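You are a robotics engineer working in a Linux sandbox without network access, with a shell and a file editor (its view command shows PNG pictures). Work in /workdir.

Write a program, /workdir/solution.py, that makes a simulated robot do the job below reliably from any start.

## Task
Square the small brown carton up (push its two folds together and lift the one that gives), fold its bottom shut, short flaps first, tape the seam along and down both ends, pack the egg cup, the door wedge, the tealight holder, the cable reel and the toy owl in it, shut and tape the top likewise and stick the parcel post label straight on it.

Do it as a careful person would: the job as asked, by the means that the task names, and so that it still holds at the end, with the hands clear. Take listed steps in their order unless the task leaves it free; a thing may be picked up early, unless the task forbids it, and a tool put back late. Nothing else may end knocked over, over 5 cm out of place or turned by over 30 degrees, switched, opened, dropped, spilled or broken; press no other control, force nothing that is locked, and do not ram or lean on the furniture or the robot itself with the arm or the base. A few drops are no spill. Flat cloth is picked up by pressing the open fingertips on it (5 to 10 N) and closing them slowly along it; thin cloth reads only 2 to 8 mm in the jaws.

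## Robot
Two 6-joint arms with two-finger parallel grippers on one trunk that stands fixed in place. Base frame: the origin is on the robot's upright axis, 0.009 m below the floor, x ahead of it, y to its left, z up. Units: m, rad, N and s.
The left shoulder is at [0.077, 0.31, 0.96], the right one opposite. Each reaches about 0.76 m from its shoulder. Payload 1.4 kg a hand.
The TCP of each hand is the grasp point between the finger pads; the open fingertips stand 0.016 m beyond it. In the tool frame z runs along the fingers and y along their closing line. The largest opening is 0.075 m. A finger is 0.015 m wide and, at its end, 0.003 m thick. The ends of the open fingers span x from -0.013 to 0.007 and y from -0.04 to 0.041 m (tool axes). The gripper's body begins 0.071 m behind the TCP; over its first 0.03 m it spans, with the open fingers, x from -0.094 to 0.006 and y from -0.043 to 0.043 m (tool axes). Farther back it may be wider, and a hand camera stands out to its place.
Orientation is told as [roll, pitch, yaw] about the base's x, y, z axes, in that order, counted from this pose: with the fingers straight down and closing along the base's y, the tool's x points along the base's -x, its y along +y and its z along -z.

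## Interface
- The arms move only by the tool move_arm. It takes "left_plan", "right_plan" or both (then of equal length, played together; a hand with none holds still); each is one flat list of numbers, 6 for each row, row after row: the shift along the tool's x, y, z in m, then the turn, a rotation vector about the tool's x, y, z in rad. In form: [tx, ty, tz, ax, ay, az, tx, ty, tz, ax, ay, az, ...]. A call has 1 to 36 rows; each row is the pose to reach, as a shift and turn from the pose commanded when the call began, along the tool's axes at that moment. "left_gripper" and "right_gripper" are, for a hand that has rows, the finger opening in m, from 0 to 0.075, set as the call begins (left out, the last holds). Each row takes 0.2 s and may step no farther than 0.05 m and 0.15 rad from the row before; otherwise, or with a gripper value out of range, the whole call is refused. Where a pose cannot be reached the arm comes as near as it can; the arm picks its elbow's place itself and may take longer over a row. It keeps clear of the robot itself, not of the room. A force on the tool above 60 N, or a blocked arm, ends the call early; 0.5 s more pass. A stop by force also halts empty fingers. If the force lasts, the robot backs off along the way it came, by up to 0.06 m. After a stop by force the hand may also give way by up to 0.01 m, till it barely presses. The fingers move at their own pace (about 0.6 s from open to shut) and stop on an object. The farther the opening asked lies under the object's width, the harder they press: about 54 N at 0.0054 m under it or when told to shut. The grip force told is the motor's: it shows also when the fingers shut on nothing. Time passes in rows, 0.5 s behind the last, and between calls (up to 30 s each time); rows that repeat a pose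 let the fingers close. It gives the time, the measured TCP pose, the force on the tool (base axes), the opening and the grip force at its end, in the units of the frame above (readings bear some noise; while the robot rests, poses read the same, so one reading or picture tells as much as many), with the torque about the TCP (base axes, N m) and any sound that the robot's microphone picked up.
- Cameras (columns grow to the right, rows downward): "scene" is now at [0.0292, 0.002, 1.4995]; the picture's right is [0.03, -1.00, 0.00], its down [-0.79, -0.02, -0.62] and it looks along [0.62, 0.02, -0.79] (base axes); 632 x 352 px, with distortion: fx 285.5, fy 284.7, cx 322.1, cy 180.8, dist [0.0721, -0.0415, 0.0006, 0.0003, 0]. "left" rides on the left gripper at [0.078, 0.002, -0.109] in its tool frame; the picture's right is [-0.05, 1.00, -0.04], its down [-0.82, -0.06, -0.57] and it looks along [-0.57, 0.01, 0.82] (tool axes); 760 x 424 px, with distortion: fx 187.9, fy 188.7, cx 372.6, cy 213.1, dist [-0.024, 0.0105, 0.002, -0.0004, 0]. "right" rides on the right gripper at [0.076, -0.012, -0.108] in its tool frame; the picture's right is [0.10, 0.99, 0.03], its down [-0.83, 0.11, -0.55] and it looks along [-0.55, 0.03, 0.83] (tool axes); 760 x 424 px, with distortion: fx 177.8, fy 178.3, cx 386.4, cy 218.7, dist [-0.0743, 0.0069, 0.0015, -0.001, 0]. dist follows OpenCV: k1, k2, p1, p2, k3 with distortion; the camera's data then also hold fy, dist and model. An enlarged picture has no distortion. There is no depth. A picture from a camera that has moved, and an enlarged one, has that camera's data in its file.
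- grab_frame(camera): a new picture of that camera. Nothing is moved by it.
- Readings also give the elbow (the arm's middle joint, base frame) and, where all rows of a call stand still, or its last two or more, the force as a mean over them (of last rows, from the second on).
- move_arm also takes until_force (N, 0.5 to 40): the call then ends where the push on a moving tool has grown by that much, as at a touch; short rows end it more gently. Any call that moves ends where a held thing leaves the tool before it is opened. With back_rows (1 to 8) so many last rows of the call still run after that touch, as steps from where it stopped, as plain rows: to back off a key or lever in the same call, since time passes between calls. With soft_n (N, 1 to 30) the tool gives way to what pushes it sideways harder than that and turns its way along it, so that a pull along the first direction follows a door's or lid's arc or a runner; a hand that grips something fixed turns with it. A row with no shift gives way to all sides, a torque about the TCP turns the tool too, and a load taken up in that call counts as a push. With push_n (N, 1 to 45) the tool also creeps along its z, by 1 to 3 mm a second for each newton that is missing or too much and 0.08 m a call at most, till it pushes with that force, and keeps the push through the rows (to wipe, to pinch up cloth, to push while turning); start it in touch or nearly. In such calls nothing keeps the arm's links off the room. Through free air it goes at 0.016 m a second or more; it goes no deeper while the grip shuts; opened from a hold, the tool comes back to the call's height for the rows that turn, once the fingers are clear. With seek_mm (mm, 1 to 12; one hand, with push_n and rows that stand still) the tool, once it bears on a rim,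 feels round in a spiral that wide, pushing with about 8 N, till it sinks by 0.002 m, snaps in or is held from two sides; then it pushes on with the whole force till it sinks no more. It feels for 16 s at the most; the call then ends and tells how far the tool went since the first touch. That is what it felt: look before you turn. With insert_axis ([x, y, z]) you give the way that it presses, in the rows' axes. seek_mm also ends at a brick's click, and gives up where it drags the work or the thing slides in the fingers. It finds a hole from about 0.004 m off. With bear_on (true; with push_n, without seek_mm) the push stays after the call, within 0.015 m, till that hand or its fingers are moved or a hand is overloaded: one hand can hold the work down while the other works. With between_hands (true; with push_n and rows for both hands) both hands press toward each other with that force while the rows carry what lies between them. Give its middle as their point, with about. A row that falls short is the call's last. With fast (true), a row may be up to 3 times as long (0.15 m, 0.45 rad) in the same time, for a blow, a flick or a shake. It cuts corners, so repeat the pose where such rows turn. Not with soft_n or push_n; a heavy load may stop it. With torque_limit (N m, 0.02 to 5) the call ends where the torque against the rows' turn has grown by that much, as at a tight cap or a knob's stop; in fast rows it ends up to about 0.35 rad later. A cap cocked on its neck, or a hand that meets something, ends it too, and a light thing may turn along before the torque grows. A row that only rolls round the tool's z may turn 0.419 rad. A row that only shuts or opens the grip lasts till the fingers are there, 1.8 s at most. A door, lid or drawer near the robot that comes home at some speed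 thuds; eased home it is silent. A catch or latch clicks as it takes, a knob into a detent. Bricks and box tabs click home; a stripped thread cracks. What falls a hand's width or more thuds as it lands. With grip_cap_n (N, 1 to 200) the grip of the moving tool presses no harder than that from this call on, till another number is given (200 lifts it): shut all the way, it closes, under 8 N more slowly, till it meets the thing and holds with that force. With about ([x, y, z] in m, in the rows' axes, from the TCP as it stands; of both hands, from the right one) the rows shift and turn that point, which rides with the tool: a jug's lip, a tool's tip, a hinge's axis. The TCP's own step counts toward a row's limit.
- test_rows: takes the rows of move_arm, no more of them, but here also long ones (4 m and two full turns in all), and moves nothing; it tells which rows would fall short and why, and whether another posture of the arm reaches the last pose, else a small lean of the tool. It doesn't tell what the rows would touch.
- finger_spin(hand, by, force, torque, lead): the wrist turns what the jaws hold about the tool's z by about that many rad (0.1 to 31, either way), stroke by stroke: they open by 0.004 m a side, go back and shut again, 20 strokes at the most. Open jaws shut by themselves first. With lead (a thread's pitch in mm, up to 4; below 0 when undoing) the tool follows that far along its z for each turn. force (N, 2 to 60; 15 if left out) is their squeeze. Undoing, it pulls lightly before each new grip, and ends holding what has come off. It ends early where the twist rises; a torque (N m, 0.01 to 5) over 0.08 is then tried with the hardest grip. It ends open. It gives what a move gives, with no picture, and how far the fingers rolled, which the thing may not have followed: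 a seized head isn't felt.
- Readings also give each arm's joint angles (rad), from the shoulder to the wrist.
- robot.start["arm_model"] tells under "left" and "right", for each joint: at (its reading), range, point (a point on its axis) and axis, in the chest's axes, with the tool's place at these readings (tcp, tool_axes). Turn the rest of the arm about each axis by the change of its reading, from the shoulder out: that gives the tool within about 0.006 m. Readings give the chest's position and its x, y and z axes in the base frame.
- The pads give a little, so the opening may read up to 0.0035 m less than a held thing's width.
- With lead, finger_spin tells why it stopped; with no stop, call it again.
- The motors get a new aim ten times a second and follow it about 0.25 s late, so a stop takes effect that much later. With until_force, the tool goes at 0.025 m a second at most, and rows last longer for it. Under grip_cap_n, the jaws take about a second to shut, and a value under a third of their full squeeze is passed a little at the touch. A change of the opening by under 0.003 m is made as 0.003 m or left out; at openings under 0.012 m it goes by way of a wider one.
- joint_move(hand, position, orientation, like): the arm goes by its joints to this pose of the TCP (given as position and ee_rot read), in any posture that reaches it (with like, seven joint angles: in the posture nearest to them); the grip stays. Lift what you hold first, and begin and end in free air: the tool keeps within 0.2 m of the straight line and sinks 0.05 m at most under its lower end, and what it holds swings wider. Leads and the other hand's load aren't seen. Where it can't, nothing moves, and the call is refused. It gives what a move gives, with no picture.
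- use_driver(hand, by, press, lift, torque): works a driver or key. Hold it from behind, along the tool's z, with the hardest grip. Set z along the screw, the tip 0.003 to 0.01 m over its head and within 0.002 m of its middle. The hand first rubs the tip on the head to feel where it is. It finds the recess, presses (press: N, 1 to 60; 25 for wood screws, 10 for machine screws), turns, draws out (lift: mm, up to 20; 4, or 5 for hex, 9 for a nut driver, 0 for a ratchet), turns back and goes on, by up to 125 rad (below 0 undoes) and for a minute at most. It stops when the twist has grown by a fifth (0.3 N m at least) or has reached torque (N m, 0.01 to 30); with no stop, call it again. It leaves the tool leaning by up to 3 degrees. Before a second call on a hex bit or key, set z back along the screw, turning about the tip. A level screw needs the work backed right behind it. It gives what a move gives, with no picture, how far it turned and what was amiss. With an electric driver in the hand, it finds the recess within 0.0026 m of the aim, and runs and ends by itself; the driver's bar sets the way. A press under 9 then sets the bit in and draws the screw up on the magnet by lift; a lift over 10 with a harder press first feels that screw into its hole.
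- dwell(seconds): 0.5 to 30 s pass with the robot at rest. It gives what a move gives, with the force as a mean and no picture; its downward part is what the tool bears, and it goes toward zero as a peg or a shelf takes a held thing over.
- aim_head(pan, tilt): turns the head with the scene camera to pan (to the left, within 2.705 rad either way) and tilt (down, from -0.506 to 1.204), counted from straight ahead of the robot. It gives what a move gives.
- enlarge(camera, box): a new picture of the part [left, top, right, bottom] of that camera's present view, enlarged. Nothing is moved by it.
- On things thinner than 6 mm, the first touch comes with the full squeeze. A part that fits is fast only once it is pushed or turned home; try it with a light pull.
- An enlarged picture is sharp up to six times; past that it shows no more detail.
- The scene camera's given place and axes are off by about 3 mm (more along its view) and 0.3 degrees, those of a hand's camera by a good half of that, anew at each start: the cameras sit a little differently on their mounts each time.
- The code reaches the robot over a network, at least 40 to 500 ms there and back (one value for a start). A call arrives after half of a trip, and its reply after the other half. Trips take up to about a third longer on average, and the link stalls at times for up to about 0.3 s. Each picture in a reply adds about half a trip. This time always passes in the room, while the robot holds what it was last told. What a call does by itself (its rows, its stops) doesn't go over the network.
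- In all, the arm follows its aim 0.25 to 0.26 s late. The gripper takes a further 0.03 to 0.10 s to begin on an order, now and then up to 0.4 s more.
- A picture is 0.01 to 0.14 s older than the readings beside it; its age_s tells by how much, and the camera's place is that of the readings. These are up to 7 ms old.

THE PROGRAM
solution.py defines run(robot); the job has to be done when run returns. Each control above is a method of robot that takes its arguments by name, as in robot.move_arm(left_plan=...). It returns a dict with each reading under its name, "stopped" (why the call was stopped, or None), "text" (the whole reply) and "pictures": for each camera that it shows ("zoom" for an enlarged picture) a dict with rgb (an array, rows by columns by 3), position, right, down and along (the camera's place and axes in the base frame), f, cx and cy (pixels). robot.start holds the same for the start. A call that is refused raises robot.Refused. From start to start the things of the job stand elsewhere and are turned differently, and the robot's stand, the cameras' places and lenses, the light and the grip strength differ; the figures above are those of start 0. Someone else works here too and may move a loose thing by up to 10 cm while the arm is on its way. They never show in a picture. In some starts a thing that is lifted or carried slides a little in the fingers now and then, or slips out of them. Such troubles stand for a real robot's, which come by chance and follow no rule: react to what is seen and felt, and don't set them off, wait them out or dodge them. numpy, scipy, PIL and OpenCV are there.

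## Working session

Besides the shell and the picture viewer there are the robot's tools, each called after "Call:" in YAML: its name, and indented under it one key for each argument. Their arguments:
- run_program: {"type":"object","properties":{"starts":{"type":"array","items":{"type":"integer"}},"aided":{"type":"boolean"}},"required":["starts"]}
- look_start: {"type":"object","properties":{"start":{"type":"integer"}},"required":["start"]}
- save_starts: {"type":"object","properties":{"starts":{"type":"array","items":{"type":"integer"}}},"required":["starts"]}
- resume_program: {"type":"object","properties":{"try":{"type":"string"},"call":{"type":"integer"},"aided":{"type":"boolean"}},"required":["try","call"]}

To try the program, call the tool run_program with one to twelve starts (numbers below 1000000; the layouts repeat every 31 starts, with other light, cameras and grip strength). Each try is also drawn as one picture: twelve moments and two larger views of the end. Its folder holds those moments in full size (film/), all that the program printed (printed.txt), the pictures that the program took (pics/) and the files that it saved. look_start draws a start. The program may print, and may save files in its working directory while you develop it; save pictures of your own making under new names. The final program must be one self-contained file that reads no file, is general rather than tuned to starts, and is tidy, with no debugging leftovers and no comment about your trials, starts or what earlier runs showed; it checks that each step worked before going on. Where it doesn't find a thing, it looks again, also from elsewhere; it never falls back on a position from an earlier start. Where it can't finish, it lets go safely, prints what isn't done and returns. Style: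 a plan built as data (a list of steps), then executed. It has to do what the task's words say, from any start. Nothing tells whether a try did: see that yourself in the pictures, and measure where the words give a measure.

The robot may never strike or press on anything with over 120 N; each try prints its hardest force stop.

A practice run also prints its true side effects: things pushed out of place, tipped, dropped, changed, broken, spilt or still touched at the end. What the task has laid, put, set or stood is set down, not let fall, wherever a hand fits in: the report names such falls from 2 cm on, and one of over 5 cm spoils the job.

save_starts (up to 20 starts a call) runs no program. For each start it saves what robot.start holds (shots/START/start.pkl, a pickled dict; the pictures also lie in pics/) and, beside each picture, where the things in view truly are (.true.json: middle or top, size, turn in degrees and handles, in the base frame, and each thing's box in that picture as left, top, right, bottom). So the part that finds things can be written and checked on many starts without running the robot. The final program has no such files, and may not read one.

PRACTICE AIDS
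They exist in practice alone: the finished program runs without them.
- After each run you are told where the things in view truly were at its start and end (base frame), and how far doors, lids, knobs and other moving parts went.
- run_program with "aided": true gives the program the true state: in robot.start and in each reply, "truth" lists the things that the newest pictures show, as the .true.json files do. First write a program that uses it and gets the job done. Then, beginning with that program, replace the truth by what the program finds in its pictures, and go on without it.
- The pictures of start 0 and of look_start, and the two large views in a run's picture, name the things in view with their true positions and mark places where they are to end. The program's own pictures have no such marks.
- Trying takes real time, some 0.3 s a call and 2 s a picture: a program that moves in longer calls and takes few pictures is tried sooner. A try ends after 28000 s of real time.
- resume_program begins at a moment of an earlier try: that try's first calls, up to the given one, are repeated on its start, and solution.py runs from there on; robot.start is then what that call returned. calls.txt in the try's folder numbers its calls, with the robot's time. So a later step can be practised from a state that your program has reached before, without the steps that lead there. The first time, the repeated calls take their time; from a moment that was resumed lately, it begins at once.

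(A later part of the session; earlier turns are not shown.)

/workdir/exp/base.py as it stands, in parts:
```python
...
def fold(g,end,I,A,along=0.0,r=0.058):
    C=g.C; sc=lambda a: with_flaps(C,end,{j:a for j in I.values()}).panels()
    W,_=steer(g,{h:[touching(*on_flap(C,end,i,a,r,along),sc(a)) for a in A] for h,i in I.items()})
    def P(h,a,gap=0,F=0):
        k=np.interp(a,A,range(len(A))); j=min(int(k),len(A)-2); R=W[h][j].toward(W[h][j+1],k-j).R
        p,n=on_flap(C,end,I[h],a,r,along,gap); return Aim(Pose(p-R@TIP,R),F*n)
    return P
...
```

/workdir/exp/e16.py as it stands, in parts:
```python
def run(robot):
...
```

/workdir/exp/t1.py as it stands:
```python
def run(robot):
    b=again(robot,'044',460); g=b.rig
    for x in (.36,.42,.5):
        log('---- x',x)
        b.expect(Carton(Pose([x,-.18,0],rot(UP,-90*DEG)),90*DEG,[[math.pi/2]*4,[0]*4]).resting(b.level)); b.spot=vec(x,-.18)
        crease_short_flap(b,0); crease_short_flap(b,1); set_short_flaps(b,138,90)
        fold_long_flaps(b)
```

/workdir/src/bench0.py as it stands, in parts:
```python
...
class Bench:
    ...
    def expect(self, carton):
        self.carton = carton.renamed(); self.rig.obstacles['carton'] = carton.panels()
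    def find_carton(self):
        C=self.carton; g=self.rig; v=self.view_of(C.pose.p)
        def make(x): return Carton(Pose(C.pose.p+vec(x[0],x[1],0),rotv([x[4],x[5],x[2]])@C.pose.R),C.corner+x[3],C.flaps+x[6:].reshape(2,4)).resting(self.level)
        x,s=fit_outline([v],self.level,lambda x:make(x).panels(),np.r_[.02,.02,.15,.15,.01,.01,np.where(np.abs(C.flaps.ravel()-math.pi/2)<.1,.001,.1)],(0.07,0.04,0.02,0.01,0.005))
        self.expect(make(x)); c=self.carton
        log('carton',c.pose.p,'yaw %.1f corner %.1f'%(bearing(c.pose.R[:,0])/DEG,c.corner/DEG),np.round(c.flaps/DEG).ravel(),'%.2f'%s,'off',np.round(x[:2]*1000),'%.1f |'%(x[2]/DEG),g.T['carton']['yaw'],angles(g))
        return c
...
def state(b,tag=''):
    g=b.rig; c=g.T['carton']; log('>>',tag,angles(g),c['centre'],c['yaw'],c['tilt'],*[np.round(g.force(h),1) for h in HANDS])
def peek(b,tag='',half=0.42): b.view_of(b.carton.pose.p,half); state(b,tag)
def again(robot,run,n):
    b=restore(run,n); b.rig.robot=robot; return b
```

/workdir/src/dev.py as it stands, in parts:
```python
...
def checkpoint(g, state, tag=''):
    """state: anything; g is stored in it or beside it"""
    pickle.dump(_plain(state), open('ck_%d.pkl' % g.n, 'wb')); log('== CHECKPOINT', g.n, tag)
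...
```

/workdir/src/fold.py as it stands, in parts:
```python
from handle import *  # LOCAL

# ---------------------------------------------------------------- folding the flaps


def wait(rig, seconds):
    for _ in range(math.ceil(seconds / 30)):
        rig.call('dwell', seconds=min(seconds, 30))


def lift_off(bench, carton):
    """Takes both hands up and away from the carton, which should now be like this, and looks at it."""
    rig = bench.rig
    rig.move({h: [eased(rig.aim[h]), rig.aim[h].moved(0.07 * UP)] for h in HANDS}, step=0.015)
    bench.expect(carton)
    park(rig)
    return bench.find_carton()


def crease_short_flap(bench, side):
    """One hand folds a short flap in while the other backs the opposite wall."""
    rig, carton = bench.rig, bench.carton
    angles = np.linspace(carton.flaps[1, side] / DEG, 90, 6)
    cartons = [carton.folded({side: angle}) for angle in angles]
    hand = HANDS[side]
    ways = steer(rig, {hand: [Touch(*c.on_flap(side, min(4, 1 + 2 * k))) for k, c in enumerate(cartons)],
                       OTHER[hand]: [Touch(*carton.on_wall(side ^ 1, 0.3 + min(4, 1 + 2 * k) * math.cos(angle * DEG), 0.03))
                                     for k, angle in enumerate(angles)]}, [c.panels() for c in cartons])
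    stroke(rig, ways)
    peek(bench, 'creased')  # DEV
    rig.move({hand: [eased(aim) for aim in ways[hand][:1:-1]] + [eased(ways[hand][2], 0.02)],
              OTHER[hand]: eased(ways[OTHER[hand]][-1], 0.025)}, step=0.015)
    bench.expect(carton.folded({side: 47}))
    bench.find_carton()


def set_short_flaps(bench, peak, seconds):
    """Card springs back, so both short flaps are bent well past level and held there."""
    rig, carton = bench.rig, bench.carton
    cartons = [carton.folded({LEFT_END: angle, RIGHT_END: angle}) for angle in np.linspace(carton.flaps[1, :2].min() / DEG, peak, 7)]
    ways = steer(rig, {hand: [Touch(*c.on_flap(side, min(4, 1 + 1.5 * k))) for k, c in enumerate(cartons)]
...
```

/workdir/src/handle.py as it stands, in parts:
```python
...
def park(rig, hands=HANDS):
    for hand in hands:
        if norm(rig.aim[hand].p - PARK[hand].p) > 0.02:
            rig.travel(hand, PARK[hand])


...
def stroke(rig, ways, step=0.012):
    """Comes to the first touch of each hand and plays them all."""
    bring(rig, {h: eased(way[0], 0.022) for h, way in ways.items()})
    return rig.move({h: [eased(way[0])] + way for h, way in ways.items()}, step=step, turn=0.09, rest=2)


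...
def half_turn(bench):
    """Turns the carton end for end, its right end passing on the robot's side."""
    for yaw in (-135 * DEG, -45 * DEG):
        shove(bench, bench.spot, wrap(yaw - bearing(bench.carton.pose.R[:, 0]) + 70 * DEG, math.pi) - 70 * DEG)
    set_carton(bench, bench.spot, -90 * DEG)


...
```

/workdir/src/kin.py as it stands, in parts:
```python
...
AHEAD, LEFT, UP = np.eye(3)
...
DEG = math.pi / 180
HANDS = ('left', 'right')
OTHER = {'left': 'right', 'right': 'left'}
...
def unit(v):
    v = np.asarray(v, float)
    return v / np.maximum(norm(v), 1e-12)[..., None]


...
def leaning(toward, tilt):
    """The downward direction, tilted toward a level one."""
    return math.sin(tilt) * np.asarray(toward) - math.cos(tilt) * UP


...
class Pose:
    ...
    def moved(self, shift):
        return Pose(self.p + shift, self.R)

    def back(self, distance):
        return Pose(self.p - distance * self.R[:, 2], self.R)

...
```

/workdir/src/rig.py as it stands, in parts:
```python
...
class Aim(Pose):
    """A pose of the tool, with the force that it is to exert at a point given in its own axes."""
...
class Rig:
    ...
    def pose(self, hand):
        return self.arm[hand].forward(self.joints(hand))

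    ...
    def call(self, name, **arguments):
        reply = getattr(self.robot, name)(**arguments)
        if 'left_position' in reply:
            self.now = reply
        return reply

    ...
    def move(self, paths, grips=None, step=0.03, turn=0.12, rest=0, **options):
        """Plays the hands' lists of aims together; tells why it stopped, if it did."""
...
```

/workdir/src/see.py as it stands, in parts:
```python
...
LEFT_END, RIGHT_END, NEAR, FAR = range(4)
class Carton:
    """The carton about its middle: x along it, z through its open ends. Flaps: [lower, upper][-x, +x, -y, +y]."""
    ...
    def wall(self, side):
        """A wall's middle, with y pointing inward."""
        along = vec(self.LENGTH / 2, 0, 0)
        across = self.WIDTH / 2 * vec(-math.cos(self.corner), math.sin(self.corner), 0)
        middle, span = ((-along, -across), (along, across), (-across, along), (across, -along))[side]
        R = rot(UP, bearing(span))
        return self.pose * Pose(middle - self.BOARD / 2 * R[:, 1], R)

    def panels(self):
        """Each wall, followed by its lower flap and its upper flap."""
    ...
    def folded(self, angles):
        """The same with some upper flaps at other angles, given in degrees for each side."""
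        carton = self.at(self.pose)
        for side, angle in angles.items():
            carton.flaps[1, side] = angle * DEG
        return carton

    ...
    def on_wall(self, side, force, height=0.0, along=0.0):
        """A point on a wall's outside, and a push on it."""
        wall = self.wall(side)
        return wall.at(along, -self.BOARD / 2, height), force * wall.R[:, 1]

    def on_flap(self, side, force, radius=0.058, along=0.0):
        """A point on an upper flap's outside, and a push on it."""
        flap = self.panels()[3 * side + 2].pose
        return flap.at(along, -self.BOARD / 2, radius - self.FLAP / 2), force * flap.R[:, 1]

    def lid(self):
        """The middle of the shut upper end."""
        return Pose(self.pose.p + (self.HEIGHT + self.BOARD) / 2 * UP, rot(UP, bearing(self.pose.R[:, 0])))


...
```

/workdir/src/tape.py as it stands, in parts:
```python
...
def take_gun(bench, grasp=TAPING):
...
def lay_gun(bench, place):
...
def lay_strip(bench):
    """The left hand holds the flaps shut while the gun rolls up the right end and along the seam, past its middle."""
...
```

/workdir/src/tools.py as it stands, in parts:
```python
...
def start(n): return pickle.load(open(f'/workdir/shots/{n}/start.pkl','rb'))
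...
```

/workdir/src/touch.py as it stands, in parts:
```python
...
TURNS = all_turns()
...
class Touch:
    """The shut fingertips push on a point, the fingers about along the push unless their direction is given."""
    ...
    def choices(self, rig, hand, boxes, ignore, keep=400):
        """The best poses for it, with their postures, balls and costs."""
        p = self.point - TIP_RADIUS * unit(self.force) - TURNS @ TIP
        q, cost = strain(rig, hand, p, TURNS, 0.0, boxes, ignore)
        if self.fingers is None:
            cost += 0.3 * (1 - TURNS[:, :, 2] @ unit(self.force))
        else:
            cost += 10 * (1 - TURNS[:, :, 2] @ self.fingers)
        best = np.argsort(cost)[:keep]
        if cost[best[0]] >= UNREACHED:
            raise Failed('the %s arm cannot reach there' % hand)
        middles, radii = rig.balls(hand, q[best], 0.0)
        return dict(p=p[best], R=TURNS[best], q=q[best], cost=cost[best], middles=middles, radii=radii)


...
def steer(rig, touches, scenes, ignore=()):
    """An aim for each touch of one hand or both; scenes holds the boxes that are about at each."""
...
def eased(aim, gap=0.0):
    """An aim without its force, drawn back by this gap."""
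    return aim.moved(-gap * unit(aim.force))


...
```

```bash
cd /workdir && cat exp/base.py src/tools.py
```

```text
ROLLER=vec(.235,-.033,0)
GUN_BALLS=np.array([[x,0,0,.021] for x in (-.045,-.015,.015,.05)]+[[.129+.028*math.cos(a),.0265+.028*math.sin(a),0,.033] for a in np.arange(6)*math.pi/3]+[[.19,-.015,-.005,.026],[.225,-.025,.012,.02],[.225,-.025,-.012,.02]])
def gun_boxes(G): return [Box(G*Pose([.005,0,0]),(.066,.013,.018)),Box(G*Pose([.125,.0265,0]),(.057,.053,.029)),Box(G*Pose([.21,-.015,0]),(.04,.032,.029))]
def gun_at(roller,d,al):
    n=np.cross(UP,d); x=rot(n,al)@-UP; R=np.column_stack([x,np.cross(n,x),n]); return Pose(roller-R@ROLLER,R)
def grasp(phi,rev,gx):
    z=vec(math.sin(phi),0,-math.cos(phi)); return Pose([gx,0,-0.006],axes(z,[1 if rev else -1,0,0]))
def tip(p,z,x):
    R=axes(z,x); return Pose(p-0.016*R[:,2],R)
def tbox(t,extra=0): return Box(Pose(vec(*t['centre'])+[0,0,extra/2],rot(UP,t['yaw']*DEG)),vec(*t['size'])/2+[0,0,extra/2])
def true_gun(g):
    t=g.T['blue tape gun']; return Pose(t['handles'][0],rot(UP,t['yaw']*DEG))
def hold(g,K):
    if K is None: g.payload['right']=(0,np.zeros(3)); g.held['right']=None
    else: g.payload['right']=(5.2,K.local([.1,.01,0])); g.held['right']=np.c_[K.local(GUN_BALLS[:,:3]),GUN_BALLS[:,3]]; g.obstacles.pop('gun',None)
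def begin(robot):
    g=Rig(robot)
    for h in HANDS: g.jump(h,PARK[h])
    g.call('aim_head',pan=-0.3,tilt=1.0); v=g.look('scene'); g.wide=v
    c=g.T['carton']; zt=c['centre'][2]-0.00175
    x0=np.r_[(vec(*c['centre'])+0.075*heading(c['yaw']*DEG))[:2],zt,c['yaw']*DEG]
    C=flat_carton(*x0)
    g.obstacles['table']=[Box(Pose([0.7,0,zt-0.3]),(.6,1.2,.3))]
    g.obstacles['things']=[Box(Pose([0.7,0,zt]),(.6,1.2,.08))]
    g.obstacles['back']=[Box(Pose([0.9,0,zt]),(.2,1.2,.3))]
    for h in HANDS: calibrate(g,h,C,zt)
    del g.obstacles['things']
    for n,e in (('label feeder',0),('order tray',0.04)):
        if n in g.T: g.obstacles[n]=[tbox(g.T[n],e)]
    if 'blue tape gun' in g.T: g.obstacles['gun']=gun_boxes(true_gun(g))
    g.zt=zt; g.C=C
    checkpoint(g,g,'calibrated')
    return g
def again(robot,run,n):
    g=restore(run,n); g.robot=robot; return g
def peek(g,P,half=0.25):
    v=zoom_at(g,'scene',P,g.wide.K[0,0]*half,g.wide); v.pose=v.pose.moved(getattr(g,'bias',0)); return v
def regrip_gun(g):
    G=true_gun(g); K=grasp(10*DEG,0,0.02)
    g.travel('right',(G*K).back(0.08),0.06); g.move({'right':G*K},step=0.015,rest=1); g.grip('right',0,5,grip_cap_n=200); hold(g,K)
    G2=Pose([0.37,-0.60,G.p[2]],rot(UP,-116*DEG))
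    g.move({'right':[(G*K).moved(0.03*UP),(G2*K).moved(0.03*UP)]},step=0.02); g.move({'right':G2*K},step=0.01); hold(g,None); g.move({'right':G2*K},rest=2)
    g.grip('right',0.06); g.move({'right':(G2*K).back(0.08)}); g.obstacles['gun']=gun_boxes(G2)
    g.look('right'); log(G2,g.T['blue tape gun'])
    g.G2=G2
def take_gun(g):
    G2=g.G2; K=g.K=grasp(5*DEG,1,0.03)
    g.travel('right',(G2*K).back(0.08),0.06); g.move({'right':G2*K},step=0.015,rest=1); g.grip('right',0,5,grip_cap_n=200); hold(g,K)
    g.move({'right':(G2*K).moved(0.08*UP)},step=0.015,rest=1)
def choose(g,hand,options,opening=0.0,ignore=('carton','arm'),what=''):
    """options: (cost, poses, value)"""
    n=len(options[0][1]); q,slack=g.arm[hand].inverse([p for o in options for p in o[1]])
    room=g.room(hand,q,opening,ignore).reshape(-1,n).min(1); slack=slack.reshape(-1,n).min(1)
    score=np.minimum(slack/0.25,1)+np.minimum(room/0.02,1)-np.array([o[0] for o in options])-10*(slack<0.02)
    i=int(score.argmax()); log('choose',what,hand,options[i][2],'slack %.2f room %.3f'%(slack[i],room[i])); return options[i][2]
def locate(g,C,tag=''):
    v=peek(g,C.pose.p,0.42)
    def make(x):
        c=Carton(Pose(C.pose.p+vec(x[0],x[1],0),rotv([x[4],x[5],x[2]])@C.pose.R),C.corner+x[3],C.flaps+x[6:].reshape(2,4))
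        B=c.panels(); dz=(g.zt-min(b.pose.p[2]-np.abs(b.pose.R[2])@b.half for b in B))*UP
        c.pose=c.pose.moved(dz)
        for b in B: b.pose.p+=dz
        return c,B
    x,s=fit_outline([v],g.zt,lambda x:make(x)[1],np.r_[.02,.02,.15,.15,.01,.01,[.1]*8],(0.07,0.04,0.02,0.01,0.005))
    c=make(x)[0]; g.C=c; g.obstacles['carton']=c.panels()
    log('locate',tag,c.pose.p,'yaw %.1f corner %.1f'%(bearing(c.pose.R[:,0])/DEG,c.corner/DEG),np.round(c.flaps/DEG).ravel(),'%.2f'%s,'| front',c.panels()[9].pose.p,g.T['carton']['centre'],g.T['carton']['yaw'],angles(g))
    return c
def square(g):
    u,v=g.C.pose.R[:,0],g.C.pose.R[:,2]; O=vec(*g.C.pose.p[:2],g.zt)-0.185*u
    def L(a,psi,tilt):
        d=rot(UP,psi*DEG)@u; return tip(O-(0.003+0.007*math.sin(psi*DEG))*u+0.002*UP,leaning(d,(tilt+max(0,a-90)/45*(60-tilt))*DEG),np.cross(d,UP))
    def R(a,psi):
        d=rot(UP,-psi*DEG)@-u; return tip(O+(0.223+0.15*math.cos(a*DEG)+a*0.00005)*u+(0.15*math.sin(a*DEG)+max(0,a-60)*0.00012)*UP,leaning(d,(35+a*0.1)*DEG),np.cross(UP,d))
    ign=('carton','arm','table')
    pl=choose(g,'left',[(abs(p)/100+abs(t-40)/40,[L(2,p,t).moved(-0.012*u),L(135,p,t)],(p,t)) for p in range(0,41,10) for t in (30,35,40,45)],0,ign)
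    pr=choose(g,'right',[(abs(p)/100,[R(2,p).moved(0.012*u),R(2,p).moved(0.05*UP),R(45,p),R(90,p),R(135,p)],(p,)) for p in range(0,41,10)],0.01,ign)
    l0,r0=L(2,*pl),R(2,*pr)
    g.travel('left',l0.moved(-0.012*u+0.04*UP),0); g.travel('right',r0.moved(0.012*u+0.04*UP),0.01)
    g.move({'left':[l0.moved(-0.012*u),Aim(l0.moved(-0.012*u),-2.5*UP),Aim(l0.moved(0.01*u),-2.5*UP)],'right':[r0.moved(0.012*u),Aim(r0.moved(0.012*u),-2*UP),Aim(r0.moved(-0.012*u),-2*UP)]},step=0.008,rest=1)
    g.move({'left':Aim(l0,6*u-9*UP),'right':Aim(r0,-7*u-3*UP)},step=0.008,rest=2)
    def show(t): a,b=(g.pose(h).at(0,0,0.016)-O for h in HANDS); log('>>',t,angles(g),np.round([a@u,a[2],b@u,b[2],norm(b-a)],4),np.round([g.force(h)@u for h in HANDS],1))
    def go(seq): g.move({'left':[Aim(L(a,*pl),0.8*f*u-(9 if a<60 else 4)*UP) for a,f in seq],'right':[Aim(R(a,*pr),-f*u) for a,f in seq]},step=0.01,rest=2); show(seq[-1])
    g.look('scene'); show('squeeze')
    go([(6,10),(10,13),(12,17)]); go([(20,13),(30,9),(40,6),(50,4)])
    if g.T['left wall']['now']<20: raise Failed('flat')
    go([(a,2) for a in range(60,81,10)])
    for T in (1,30,60):
        go([(a,1) for a in range(80,131,10)]+[(135,1.5)])
        for _ in range(max(1,T//30)): g.call('dwell',seconds=min(T,30))
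        go([(a,0) for a in range(130,89,-10)])
        P=g.aim['right']; g.move({'right':P.moved(0.07*u)},rest=3); show('free')
    g.move({'left':g.aim['left'].moved(-0.02*u+0.03*UP)})
    g.C=Carton(Pose(O+0.11*u+0.0785*UP,g.C.pose.R),90*DEG); locate(g,g.C)
def turn(g,angle,goal,driver='left',height=0.0,yaw=0.0,F=5):
    """about the long axis, near side up for angle>0; ends with its middle at goal"""
    C=g.C; u=C.pose.R[:,0]*np.sign(-C.pose.R[1,0]); v=np.cross(UP,u); S=np.linspace(0,1,9 if abs(angle)<2 else 17)
    corners=np.vstack([b.corners() for b in C.panels()])-C.pose.p; E={'left':u,'right':-u}
    def carton(s,lift=0.012):
        R=rot(UP,yaw*s)@rot(-u,angle*s); p=C.pose.p+s*(goal-C.pose.p); p[2]=g.zt-(corners@R.T)[:,2].min()+lift
        return Pose(p,R)
    def drive(s,lift,spin,t0,t1):
        e=E[driver]; x=rot(-u,spin*DEG)@-UP; t=(t0+s*(t1-t0))*DEG
        return carton(s,lift)*tip(-e*(0.1135+0.006*abs(math.sin(t)))+height*UP,e*math.cos(t)+x*math.sin(t),x)
    def pivot(s,lift,az,tilt,roll):
        e=E[OTHER[driver]]; z=leaning(heading(az*DEG+yaw*s),tilt*DEG); R=axes(z,rot(z,roll*DEG)@-UP)
        en=rot(UP,yaw*s)@e
        return tip(carton(s,lift).at(-e*0.1135+height*UP)-R[:,0]*0.005*np.sign(R[:,0]@en)-R[:,1]*0.002*np.sign(R[:,1]@en),z,R[:,0])
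    def keys(f,h,*a): return [f(0,0,*a).moved(-0.025*E[h])]+[f(s,0,*a) for s in S[::2]]+[f(1,0,*a).moved(-0.025*E[h])]
    pd=choose(g,driver,[((abs(a)+abs(b)+abs(a-b))/400,keys(drive,driver,sp,a,b),(sp,a,b)) for sp in range(-180,180,15) for a in (-35,-18,0,18,35) for b in (-35,-18,0,18,35)],0.045)
    o=OTHER[driver]; opts=[]; B=np.vstack([Arm.FINGER[2:],Arm.FINGER[2:]*[1,-1,1,1],Arm.HAND])
    for a in itertools.product(range(-150,151,15),(40,55,70,85),range(-90,91,30)):
        P=pivot(0,0,*a)
        if ((P.at(B[:,:3])-C.pose.p)@E[o]+B[:,3]).max()<-0.1135: opts.append((1-P.R[:,2]@E[o],keys(pivot,o,*a),a))
    pp=choose(g,o,opts)
    grip=lambda h,s,lift=0.012: drive(s,lift,*pd) if h==driver else pivot(s,lift,*pp)
    e=lambda h,s: rot(UP,yaw*s)@E[h]
    for h in HANDS: g.travel(h,grip(h,0,0).moved(-0.025*E[h]),0.045*(h==driver))
    g.move({h:[grip(h,0,0).moved(0.003*E[h]),Aim(grip(h,0,0),F*E[h])] for h in HANDS},step=0.008,rest=2)
    g.look('left'); g.look('right')
    for part in S[:,None]:
        g.move({h:[Aim(grip(h,s),F*e(h,s)+0.5*UP) for s in part] for h in HANDS},step=0.012,turn=0.08,rest=1); peek(g,C.pose.p,0.42); log(angles(g),[g.force(h) for h in HANDS],g.T['carton']['tilt'],g.T['carton']['centre'],[g.pose(h).p-g.aim[h].p for h in HANDS])
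    g.move({h:Aim(grip(h,1,0),F*e(h,1)) for h in HANDS},step=0.005,rest=1)
    g.move({h:[grip(h,1,0),grip(h,1,0).moved(-0.025*e(h,1))] for h in HANDS},step=0.008)
    end=carton(1,0); locate(g,Carton(Pose(end.p,end.R@C.pose.R),C.corner,C.flaps),'turned')

def slide(g,goal):
    C=g.C.pose; d=unit((C.p-g.arm['right'].base)*[1,1,0]); v=C.R[:,2]
    a=tip(C.p+0.005*UP,leaning(v,20*DEG),-v); b=goal.pose*C.inv()*a
    g.travel('right',a.moved(0.04*UP),0.075); g.move({'right':[a,Aim(a,-6*UP)]},step=0.01,rest=1)
    g.move({'right':Aim(b,-6*UP)},step=0.012,turn=0.05,rest=1); g.move({'right':[b,b.moved(0.05*UP)]},step=0.015)
    g.travel('right',PARK['right'])
    x0=np.r_[goal.pose.p[:2],g.zt,bearing(goal.pose.R[:,0])]; v=peek(g,goal.pose.p,0.4)
    x,s=fit_outline([v],g.zt,lambda x:flat_carton(*(x0+x)).panels(),vec(.02,.02,1e-6,.1),(0.06,0.02,0.008,0.004))
    g.C=flat_carton(*(x0+x)); log('slid',x,s,g.C.panels()[9].pose.p,g.T['carton']['centre'])
    g.bias=vec(*g.T['carton']['centre'])-g.C.panels()[9].pose.p; g.C.pose=g.C.pose.moved(g.bias)
def state(g,tag=''):
    c=g.T['carton']; log('>>',tag,angles(g),c['centre'],c['yaw'],c['tilt'],*[np.round(g.force(h),1) for h in HANDS])
def stand(g,goal):
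    C=g.C; u,v=C.pose.R[:,0],C.pose.R[:,2]; E0=C.pose.p+0.1262*v-0.0785*UP; E1=vec(*goal[:2],g.zt)-0.0785*v
    def hand(E,th,b,psi,side,off=0):
        f=-v*math.cos(b*DEG)+UP*math.sin(b*DEG); z=-f*math.cos(psi*DEG)+u*math.sin(psi*DEG)
        return Pose(E+rot(-u,th*DEG)@(-0.234*v+(0.1553+off)*UP),axes(z,side*u))
    def keys(b0,b1,psi,side):
        P=hand(E0,0,b0,psi,side); Q=hand(E1,90,b1,psi,side)
        return [P.moved(-0.05*v),P,hand(E0-0.08*v,b0,b0,psi,side).moved(0.005*UP),hand((E0+2*E1)/3,45,45,psi,side).moved(0.01*UP),hand(E1,b1,b1,psi,side).moved(0.012*UP),Q,Q.moved(0.045*UP)]
    best=None
    for h in HANDS:
        o=[(b0/100+(90-b1)/100+abs(psi)/200,keys(b0,b1,psi,side),(b0,b1,psi,side)) for b0 in (0,12,25) for b1 in (60,65,70,80) for psi in range(-50,51,10) for side in (1,-1) if psi*side<=20]
        p=choose(g,h,o,0.04); K=keys(*p); q,s=g.arm[h].inverse(K); sc=min(s.min()/0.25,1)+min(g.room(h,q,0.04,('carton','arm')).min()/0.02,1)
        if best is None or sc>best[0]: best=(sc,h,p)
    _,h,p=best; K=keys(*p)
    g.travel(OTHER[h],PARK[OTHER[h]]); g.travel(h,K[0],0.05); g.move({h:K[1]},step=0.015,rest=1)
    g.move({h:[K[1]]*6},{h:0},grip_cap_n=25); state(g,g.width(h))
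    g.move({h:K[2:5]},step=0.015,turn=0.08,rest=3); peek(g,C.pose.p,0.5); state(g,g.width(h))
    g.move({h:K[4].moved(-0.012*UP)},step=0.005,rest=1); g.grip(h,0.05); peek(g,C.pose.p,0.5); state(g)
    g.move({h:[hand(E1,t,*p[1:]) for t in np.linspace(p[1],90,5)]},step=0.01,rest=2); peek(g,C.pose.p,0.5); state(g)
    g.move({h:K[-1]},step=0.015); state(g)
    g.C=Carton(Pose(vec(*goal[:2],g.zt+0.126),rot(-u,90*DEG)@C.pose.R),C.corner); g.obstacles['carton']=g.C.panels()
    g.travel(h,PARK[h]); locate(g,g.C)
def with_flaps(C,end,d):
    f=C.flaps.copy()
    for i,a in d.items(): f[end,i]=a*DEG
    return Carton(C.pose,C.corner,f)
def on_flap(C,end,i,a,r=0.058,along=0.0,gap=0.0):
    b=with_flaps(C,end,{i:a}).panels()[3*i+1+end]
    return b.pose.at(along,-(0.00175+0.006+gap),(2*end-1)*(r-0.0378)),b.pose.R[:,1]
def fold(g,end,I,A,along=0.0,r=0.058):
    C=g.C; sc=lambda a: with_flaps(C,end,{j:a for j in I.values()}).panels()
    W,_=steer(g,{h:[touching(*on_flap(C,end,i,a,r,along),sc(a)) for a in A] for h,i in I.items()})
    def P(h,a,gap=0,F=0):
        k=np.interp(a,A,range(len(A))); j=min(int(k),len(A)-2); R=W[h][j].toward(W[h][j+1],k-j).R
        p,n=on_flap(C,end,I[h],a,r,along,gap); return Aim(Pose(p-R@TIP,R),F*n)
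    return P
def view_pose(g,hand,target,eye,other=None):
    arm=g.arm[hand]; Q=np.random.default_rng(1).uniform([-1.4,-.5,.6,-1.4,-1.4,-1.9],[1.4,1.5,2.8,1.4,1.4,1.9],(60000,6))
    p,R=arm.chain(Q)[:2]; c=p+R@vec(.078,0,-.109); a=R@vec(-.57,0,.82); f=R@unit(vec(-.15,0,1))
    cost=norm(c-eye)/0.1+3*(1-(unit(target-c)*f).sum(1))*3
    i=np.argsort(cost)[:300]; r=g.room(hand,Q[i]); i=i[r>0.05][0]; log('view',c[i],eye,cost[i]); return arm.forward(Q[i])
"""offline helpers"""
import sys, json, glob, pickle, os, time
sys.path.insert(0,'/workdir/src')
from rig import *
from PIL import Image
np.set_printoptions(precision=4,suppress=True,linewidth=170)
Pose.__repr__ = lambda s: '[%.4f %.4f %.4f | %.1f %.1f %.1f]' % (*s.p, *np.degrees(to_rpy(s.R)))
ARM={h:Arm(h) for h in HANDS}
def load(f):
    f=sorted(glob.glob(f))[0] if '*' in f else f
    d=json.load(open(f[:-4]+'.json')); d['rgb']=np.array(Image.open(f).convert('RGB'))
    v=View(d); v.file=f
    return v
def ortho(v,frame,x0,x1,y0,y1,res,grid=None):
    xs=np.arange(x0,x1,res); ys=np.arange(y1,y0,-res)
    X,Y=np.meshgrid(xs,ys)
    uv=v.project(frame.at(np.stack([X,Y,0*X],-1))).astype(np.float32)
    im=cv2.remap(v.rgb,uv[...,0],uv[...,1],cv2.INTER_CUBIC)
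    if grid:
        o=im.copy()
        for x in np.arange(np.ceil(x0/grid),x1/grid):
            c=int(round((x*grid-x0)/res)); cv2.line(o,(c,0),(c,im.shape[0]),(255,255,255),1); cv2.putText(im,'%d'%round(x*grid*1000),(c+1,10),0,0.33,(255,255,0))
        for y in np.arange(np.ceil(y0/grid),y1/grid):
            c=int(round((y1-y*grid)/res)); cv2.line(o,(0,c),(im.shape[1],c),(255,255,255),1); cv2.putText(im,'%d'%round(y*grid*1000),(1,c-1),0,0.33,(255,255,0))
        im=(0.8*im+0.2*o).astype(np.uint8)
    return im
def save(im,f='/workdir/tmp/a.png'): Image.fromarray(im).save(f)
def sheet(ims,cols,f='/workdir/tmp/a.png',scale=1):
    ims=[cv2.resize(i,None,fx=scale,fy=scale,interpolation=cv2.INTER_AREA) if scale!=1 else i for i in ims]
    h=max(i.shape[0] for i in ims); w=max(i.shape[1] for i in ims)
    W=np.zeros((h*((len(ims)+cols-1)//cols),w*min(cols,len(ims)),3),np.uint8)
    for k,i in enumerate(ims): W[k//cols*h:k//cols*h+i.shape[0],k%cols*w:k%cols*w+i.shape[1]]=i if i.ndim==3 else i[...,None]
    save(W,f)
def rundir(run): return sorted(glob.glob('/workdir/runs/%s*'%run if 'start' not in run else '/workdir/runs/'+run))[0]
def recs(run):
    out=[]
    with open(rundir(run)+'/rec.pkl','rb') as f:
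        while True:
            try: out.append(pickle.load(f))
            except EOFError: return out
def short(n): return n.replace('small brown carton ', '').replace('small brown ', '')
def views(run):
    """all pictures of a run, with .n (call), .cam, .now (readings), .T (truth so far)"""
    fs=[f for f in sorted(glob.glob(rundir(run)+'/pics/*.png'),key=lambda f:int(os.path.basename(f).split('_')[0])) if not os.path.basename(f).startswith('000')]
    rs=recs(run); k=sum(r['name'] in('grab_frame','enlarge') for r in rs)
    out=[];now=None;T={}
    metas=[(f,json.load(open(f[:-4]+'.json'))) for f in fs]; i=0
    for r in rs:
        if 'left_position' in r: now=r
        for t in r.get('truth',[]): T[short(t['name'])]=dict(t,n=r['n'])
        if r['name'] in('grab_frame','enlarge'):
            c=list(r['cams'].values())[0]
            j=next((j for j in range(i,len(metas)) if abs(metas[j][1]['f']-c['f'])<.01 and abs(metas[j][1]['cx']-c['cx'])<.01 and np.allclose(metas[j][1]['position'],c['position'],atol=1e-5)),None)
            if j is None: continue
            i=j+1
            v=load(metas[j][0]); v.n=r['n']; v.cam=r['args']['camera']; v.now=now; v.T=dict(T); v.zoom=r['name']=='enlarge'
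            if v.cam in HANDS and now:
                v.mount=P(now,v.cam).inv()*v.pose; v.q=ARM[v.cam].joints(now[v.cam+'_joint angles']); v.pose=ARM[v.cam].forward(v.q+r['offset'][v.cam])*v.mount
            if now: v.arms=arms_of(now,r['offset'])
            out.append(v)
    return out
def P(r,h): return Pose(r[h+'_position'],from_rpy(r[h+'_ee_rot']))
def start(n): return pickle.load(open(f'/workdir/shots/{n}/start.pkl','rb'))
def truth(n):
    T={}
    for f in glob.glob(f'/workdir/shots/{n}/pics/*.true.json'):
        for t in json.load(open(f))['things']: T[short(t['name'])]=t
    return T
from see import *
def arms_of(now,off=None):
    b=[ARM[h].balls(ARM[h].joints(now[h+'_joint angles'])+(0 if off is None else off[h]),now[h+'_gripper_width']) for h in HANDS]
    return np.vstack([x[0] for x in b]),np.concatenate([x[1] for x in b])
def draw(v,boxes,im=None,col=(255,0,0)):
    im=v.rgb.copy() if im is None else im
    o,p,n=outline(v,boxes,0.004)
    if len(o):
      for u in v.project(on_boxes(boxes,o,p)): cv2.circle(im,(int(round(u[0])),int(round(u[1]))),0,col,-1)
    return im
```

```bash
cd /workdir && python3 - <<'E'
s=open('src/touch.py').read()
s=s.replace("""            cost += 10 * (1 - TURNS[:, :, 2] @ self.fingers)
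""","""            cost += 10 * (1 - TURNS[:, :, 2] @ self.fingers) + np.maximum(0, -TURNS[:, :, 0] @ unit(self.force))
""")
open('src/touch.py','w').write(s)
open('src/fold.py','w').write('''from handle import *  # LOCAL

# ---------------------------------------------------------------- folding the flaps


def wait(rig, seconds):
    for _ in range(math.ceil(seconds / 30)):
        rig.call('dwell', seconds=min(seconds, 30))


def bend(bench, ways):
    """Plays the touches one by one, and pushes harder where the card holds the hands back."""
    rig, gain = bench.rig, 1.0
    for aims in zip(*ways.values()):
        for _ in range(3):
            rig.move({h: Aim(aim, gain * aim.force) for h, aim in zip(ways, aims)}, step=0.01, turn=0.09, rest=1)
            lag = sum((aim.p - rig.pose(h).p) @ unit(aim.force) for h, aim in zip(ways, aims))
            state(bench, '%.2f lag %.0f' % (gain, lag * 1000))  # DEV
            gain *= 1 + np.clip(8 * (lag - np.clip(lag, -0.012, 0.004)), -0.1, 0.12 * (gain < 1.4))
            if lag < 0.008:
                break


def lift_off(bench, carton):
    """Takes both hands up and away from the carton, which should now be like this, and looks at it."""
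    rig = bench.rig
    rig.move({h: [eased(rig.aim[h]), rig.aim[h].moved(0.07 * UP)] for h in HANDS}, step=0.015)
    bench.expect(carton)
    park(rig)
    return bench.find_carton()


def crease_short_flap(bench, side):
    """One hand folds a short flap in while the other backs the opposite wall."""
    rig, carton = bench.rig, bench.carton
    angles = np.linspace(carton.flaps[1, side] / DEG, 90, 6)
    cartons = [carton.folded({side: angle}) for angle in angles]
    hand = HANDS[side]
    ways = steer(rig, {hand: [Touch(*c.on_flap(side, min(4, 1 + 2 * k))) for k, c in enumerate(cartons)],
                       OTHER[hand]: [Touch(*carton.on_wall(side ^ 1, 0.3 + min(4, 1 + 2 * k) * math.cos(angle * DEG), 0.03))
                                     for k, angle in enumerate(angles)]}, [c.panels() for c in cartons])
    stroke(rig, {h: way[:1] for h, way in ways.items()})
    bend(bench, {h: way[1:] for h, way in ways.items()})
    rig.move({hand: [eased(aim) for aim in ways[hand][:1:-1]] + [eased(ways[hand][2], 0.02)],
              OTHER[hand]: eased(ways[OTHER[hand]][-1], 0.025)}, step=0.015)
    bench.expect(carton.folded({side: 47}))
    bench.find_carton()


def set_short_flaps(bench, peak, seconds):
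    """Card springs back, so both short flaps are bent well past level and held there."""
    rig, carton = bench.rig, bench.carton
    cartons = [carton.folded({LEFT_END: angle, RIGHT_END: angle}) for angle in np.linspace(carton.flaps[1, :2].min() / DEG, peak, 7)]
    ways = steer(rig, {hand: [Touch(*c.on_flap(side, min(4, 1 + 1.5 * k))) for k, c in enumerate(cartons)]
                       for side, hand in enumerate(HANDS)}, [c.panels() for c in cartons])
    stroke(rig, {h: way[:1] for h, way in ways.items()})
    bend(bench, {h: way[1:] for h, way in ways.items()})
    wait(rig, seconds)
    peek(bench, 'held')  # DEV
    rig.move({h: [eased(aim, 0.004) for aim in ways[h][:1:-1]] for h in HANDS}, step=0.012)
    lift_off(bench, carton.folded({LEFT_END: 90, RIGHT_END: 90}))


def fold_long_flaps(bench):
    """The right hand draws the far flap in over its edge and pins it while the left one folds the near flap."""
    rig, carton = bench.rig, bench.carton
    ahead = carton.lid().R[:, 1]

    def drawing(angle, force):
        slope = max(angle, 45) * DEG
        edge = carton.folded({FAR: angle}).on_flap(FAR, 0, Carton.FLAP, -0.04)[0]
        return Touch(edge + 0.012 * leaning(ahead, slope), force * leaning(ahead, slope - 90 * DEG),
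                     leaning(ahead, 35 * DEG) if angle < 65 else None)

    forces = (1, 5.5, 7, 7, 7, 7, 9)
    drawn = [drawing(*pair) for pair in zip(np.linspace(carton.flaps[1, FAR] / DEG, 90, 7), forces)]
    backed = [Touch(*carton.on_wall(NEAR, 0.5 - t.force @ ahead, 0.03, 0.02)) for t in drawn]
    cartons = [carton.folded({FAR: 90, NEAR: angle}) for angle in np.linspace(carton.flaps[1, NEAR] / DEG, 90, 7)]
    pushed = [Touch(*c.on_flap(NEAR, force, 0.061, -0.02)) for c, force in zip(cartons, forces)]
    pinned = [Touch(drawn[-1].point, -16 * UP - 0.5 * (t.force @ ahead) * ahead) for t in pushed]
    left, right = steer(rig, {'left': backed + pushed, 'right': drawn + pinned}, [c.panels() for c in cartons[:1] * 7 + cartons]).values()
    stroke(rig, {'left': left[:1], 'right': right[:1]})
    peek(bench)  # DEV
    bend(bench, {'left': left[1:7], 'right': right[1:7]})
    peek(bench)  # DEV
    rig.move({'left': [eased(left[6], 0.02), eased(left[7], 0.02), left[7]], 'right': right[7]}, step=0.012)
    bend(bench, {'left': left[8:], 'right': right[8:]})
    peek(bench)  # DEV
    wait(rig, 30)
    lift_off(bench, carton.folded({FAR: 52, NEAR: 52}))
''')
open('exp/e17.py','w').write('''def run(robot):
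    b=again(robot,'045',491); g=b.rig; real=bool(robot.start['truth'])
    fold_long_flaps(b); checkpoint(g,b,'long')
    if real and min(g.T[n+' top flap']['now'] for n in ('front','back'))<40: return
    take_gun(b); lay_strip(b); park(g,['left']); lay_gun(b,g.G2); b.find_carton(); checkpoint(g,b,'one')
    half_turn(b)
    take_gun(b); lay_strip(b); park(g,['left']); lay_gun(b,g.G2); b.find_carton(); checkpoint(g,b,'two')
''')
E
./mk e17 && python3 src/fake.py 045 491
```

```text
steer {'left': array([0.1, 0.1, 0.1, 0.1, 0.1, 0.1, 0.1, 0.1, 0.1, 0. , 0. , 0. , 0.1, 0.1]), 'right': array([0.1, 0.1, 0.1, 0.1, 0.1, 0.1, 0. , 0. , 0. , 0. , 0. , 0. , 0. , 0. ])}
== CHECKPOINT 515 long
choose left (0, 35) 0.10 [0. 0.]
== CHECKPOINT 537 one
steer {'left': array([0. , 0. , 0. , 0.1]), 'right': array([0. , 0. , 0. , 0.1])}
steer {'left': array([0.2, 0. , 0. , 0. , 0.1, 0.1]), 'right': array([0.1, 0.1, 0. , 0. , 0.1, 0.1])}
steer {'left': array([0.1, 0. , 0. , 0. ]), 'right': array([0.2, 0.1, 0.1, 0. ])}
choose left (0, 35) 0.10 [0. 0.]
== CHECKPOINT 572 two
sim 237 s, cpu 10 s
```

Call:
resume_program:
  try: "045_start6"
  call: 491
  aided: true

```text
start 6: the program ran to its end; ended at 1560 s after 25 calls; force stops 0; side effects: none; picture: runs/046_start6/film.png
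truly, at the start (base frame, m): small brown carton middle [0.425, -0.142, 0.747], turned -108.0 degrees; egg cup middle [0.553, 0.073, 0.771], turned -117.0 degrees; small brown carton inside top [0.382, -0.128, 0.823], turned -108.0 degrees; door wedge middle [0.495, 0.215, 0.765], turned -164.0 degrees; tealight holder middle [0.479, 0.135, 0.765], turned 154.0 degrees; cable reel middle [0.552, 0.139, 0.762], turned 97.0 degrees; toy owl middle [0.485, 0.058, 0.77], turned -80.0 degrees; parcel post label middle [0.663, -0.077, 0.82], turned -96.0 degrees; small brown carton left bottom flap middle [0.354, -0.083, 0.753], turned to 0.0 degrees (shut 90.0, open 0.0); small brown carton front bottom flap middle [0.34, -0.115, 0.747], turned to 0.0 degrees (shut 90.0, open 0.0); small brown carton left wall middle [0.435, -0.108, 0.753], turned to 2.0 degrees (shut 90.0, open 0.0); small brown carton back bottom flap middle [0.295, -0.258, 0.756], turned to 0.0 degrees (shut 90.0, open 0.0); small brown carton back wall middle [0.379, -0.285, 0.756], turned to 178.0 degrees (shut 90.0, open 0.0); small brown carton right bottom flap middle [0.288, -0.292, 0.749], turned to -0.0 degrees (shut 90.0, open 0.0); small brown carton left top flap middle [0.516, -0.134, 0.753], turned to 0.0 degrees (shut 90.0, open 0.0); small brown carton front top flap middle [0.509, -0.168, 0.747], turned to 0.0 degrees (shut 90.0, open 0.0)
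truly, at the end (base frame, m): small brown carton middle [0.369, -0.175, 0.797], turned 70.0 degrees; door wedge middle [0.455, -0.273, 0.768], turned 63.0 degrees; toy owl middle [0.479, -0.173, 0.773], turned 47.0 degrees; parcel post label middle [0.663, -0.077, 0.82], turned -96.0 degrees; blue tape gun middle [0.341, -0.708, 0.774], turned -115.0 degrees; small brown carton left wall middle [0.402, -0.306, 0.797], turned to 89.1 degrees (shut 90.0, open 0.0); small brown carton left top flap middle [0.415, -0.27, 0.846], turned to 86.6 degrees (shut 90.0, open 0.0)
truly, parts that move: small brown carton left bottom flap turns from 90 (shut) to 0 (open) degrees: 0 at the start, 0 to 90.6 on the way, 89.7 at the end; small brown carton front bottom flap turns from 90 (shut) to 0 (open) degrees: 0 at the start, 0 to 90.4 on the way, 90 at the end; small brown carton left wall turns from 90 (shut) to 0 (open) degrees: 2 at the start, 2 to 89.1 on the way, 89.1 at the end; small brown carton back bottom flap turns from 90 (shut) to 0 (open) degrees: 0 at the start, 0 to 90.4 on the way, 90 at the end; small brown carton back wall turns from 90 (shut) to 0 (open) degrees: 178 at the start, 90.9 to 178 on the way, 90.9 at the end; small brown carton right bottom flap turns from 90 (shut) to 0 (open) degrees: -0 at the start, -0 to 90.3 on the way, 89.7 at the end; small brown carton left top flap turns from 90 (shut) to 0 (open) degrees: 0 at the start, -0.7 to 138.5 on the way, 86.6 at the end; small brown carton front top flap turns from 90 (shut) to 0 (open) degrees: 0 at the start, 0 to 12.1 on the way, 1.3 at the end
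```

```bash
cd /workdir && A=1 ./lg 046 260 | sed -E 's/ ?\b([a-z]bf|[a-z]w):-?[0-9]+\??//g'; ./zs - 4 470
```

```text
runs/046_start6
steer {'left': array([0.1, 0.1, 0.1, 0.1, 0.1, 0.1, 0.1, 0.1, 0.1, 0. , 0. , 0. , 0.1, 0.1]), 'right': array([0.1, 0.1, 0.1, 0.1, 0.1, 0.1, 0. , 0. , 0. , 0. , 0. , 0. , 0. , 0. ])}
>> btf:-3 ftf:0 ltf:83 rtf:85 [0.311, -0.189, 0.797] 90.0 90 [0.2 0.2 0.2] [-0.3 0.1 -0.7]
>> 1.00 lag -11 btf:13 ftf:0 ltf:83 rtf:85 [0.311, -0.189, 0.797] 90.0 90 [3.1 0.2 0.3] [-3.3 0. -3.5]
>> 1.00 lag -22 btf:36 ftf:0 ltf:84 rtf:86 [0.311, -0.189, 0.797] 90.0 90 [4.2 0.2 0.5] [-4.9 -0.2 -2.5]
>> 0.92 lag -12 btf:43 ftf:0 ltf:85 rtf:87 [0.31, -0.19, 0.797] 90.0 90 [ 4.1 -0.4 0.5] [-4.5 -0.1 -3.6]
>> 0.92 lag -5 btf:55 ftf:0 ltf:86 rtf:87 [0.31, -0.19, 0.797] 90.0 90 [ 3.3 -0.4 0.4] [-5.3 -0.3 -3.1]
>> 0.92 lag -6 btf:71 ftf:0 ltf:88 rtf:88 [0.31, -0.19, 0.797] 90.0 90 [ 1.6 -0.3 0.4] [-3.2 0.2 -3.7]
>> 0.92 lag -5 btf:90 ftf:0 ltf:90 rtf:90 [0.31, -0.19, 0.797] 90.0 90 [ 0.3 -0.2 -0.1] [-1.3 0.2 -4.8]
>> btf:90 ftf:0 ltf:90 rtf:90 [0.31, -0.19, 0.797] 90.0 90 [ 0.3 -0.2 -0.1] [-1.3 0.2 -4.8]
>> 1.00 lag -3 btf:90 ftf:9 ltf:90 rtf:90 [0.31, -0.189, 0.797] 90.0 90 [ 6.6 -0.7 -3. ] [ -2.8 0.3 -13.6]
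>> 1.00 lag -1 btf:90 ftf:12 ltf:90 rtf:90 [0.319, -0.181, 0.797] 86.0 90 [ 7.2 -0.3 -2.4] [ -3.6 0.2 -14.5]
>> 1.00 lag -9 btf:90 ftf:6 ltf:90 rtf:90 [0.332, -0.171, 0.797] 81.0 90 [ 7.3 -0.9 -2.9] [ -3.7 -0.3 -13.4]
>> 1.00 lag -19 btf:90 ftf:1 ltf:90 rtf:90 [0.338, -0.169, 0.797] 78.0 90 [ 6.8 -1.2 -3. ] [ -3.5 0. -14.3]
>> 0.95 lag -14 btf:90 ftf:1 ltf:90 rtf:90 [0.341, -0.169, 0.797] 78.0 90 [ 9.8 -4. -8.2] [ -3. 0.1 -12.5]
>> 0.93 lag -10 btf:90 ftf:1 ltf:90 rtf:90 [0.345, -0.171, 0.797] 77.0 90 [ 10.6 -5.6 -12.7] [ -2.3 0.5 -12.9]
>> btf:90 ftf:1 ltf:90 rtf:90 [0.345, -0.171, 0.797] 77.0 90 [ 10.6 -5.6 -12.7] [ -2.3 0.5 -12.9]
carton [ 0.4408 -0.2013 0.7979] yaw -110.6 corner 89.2 [90. 90. 90. 90. 90. 90. 54. 53.] 0.81 off [ 55. -13.] -20.8 | 70.0 btf:53 ftf:1 ltf:86 rtf:87
== CHECKPOINT 516 long
4
```

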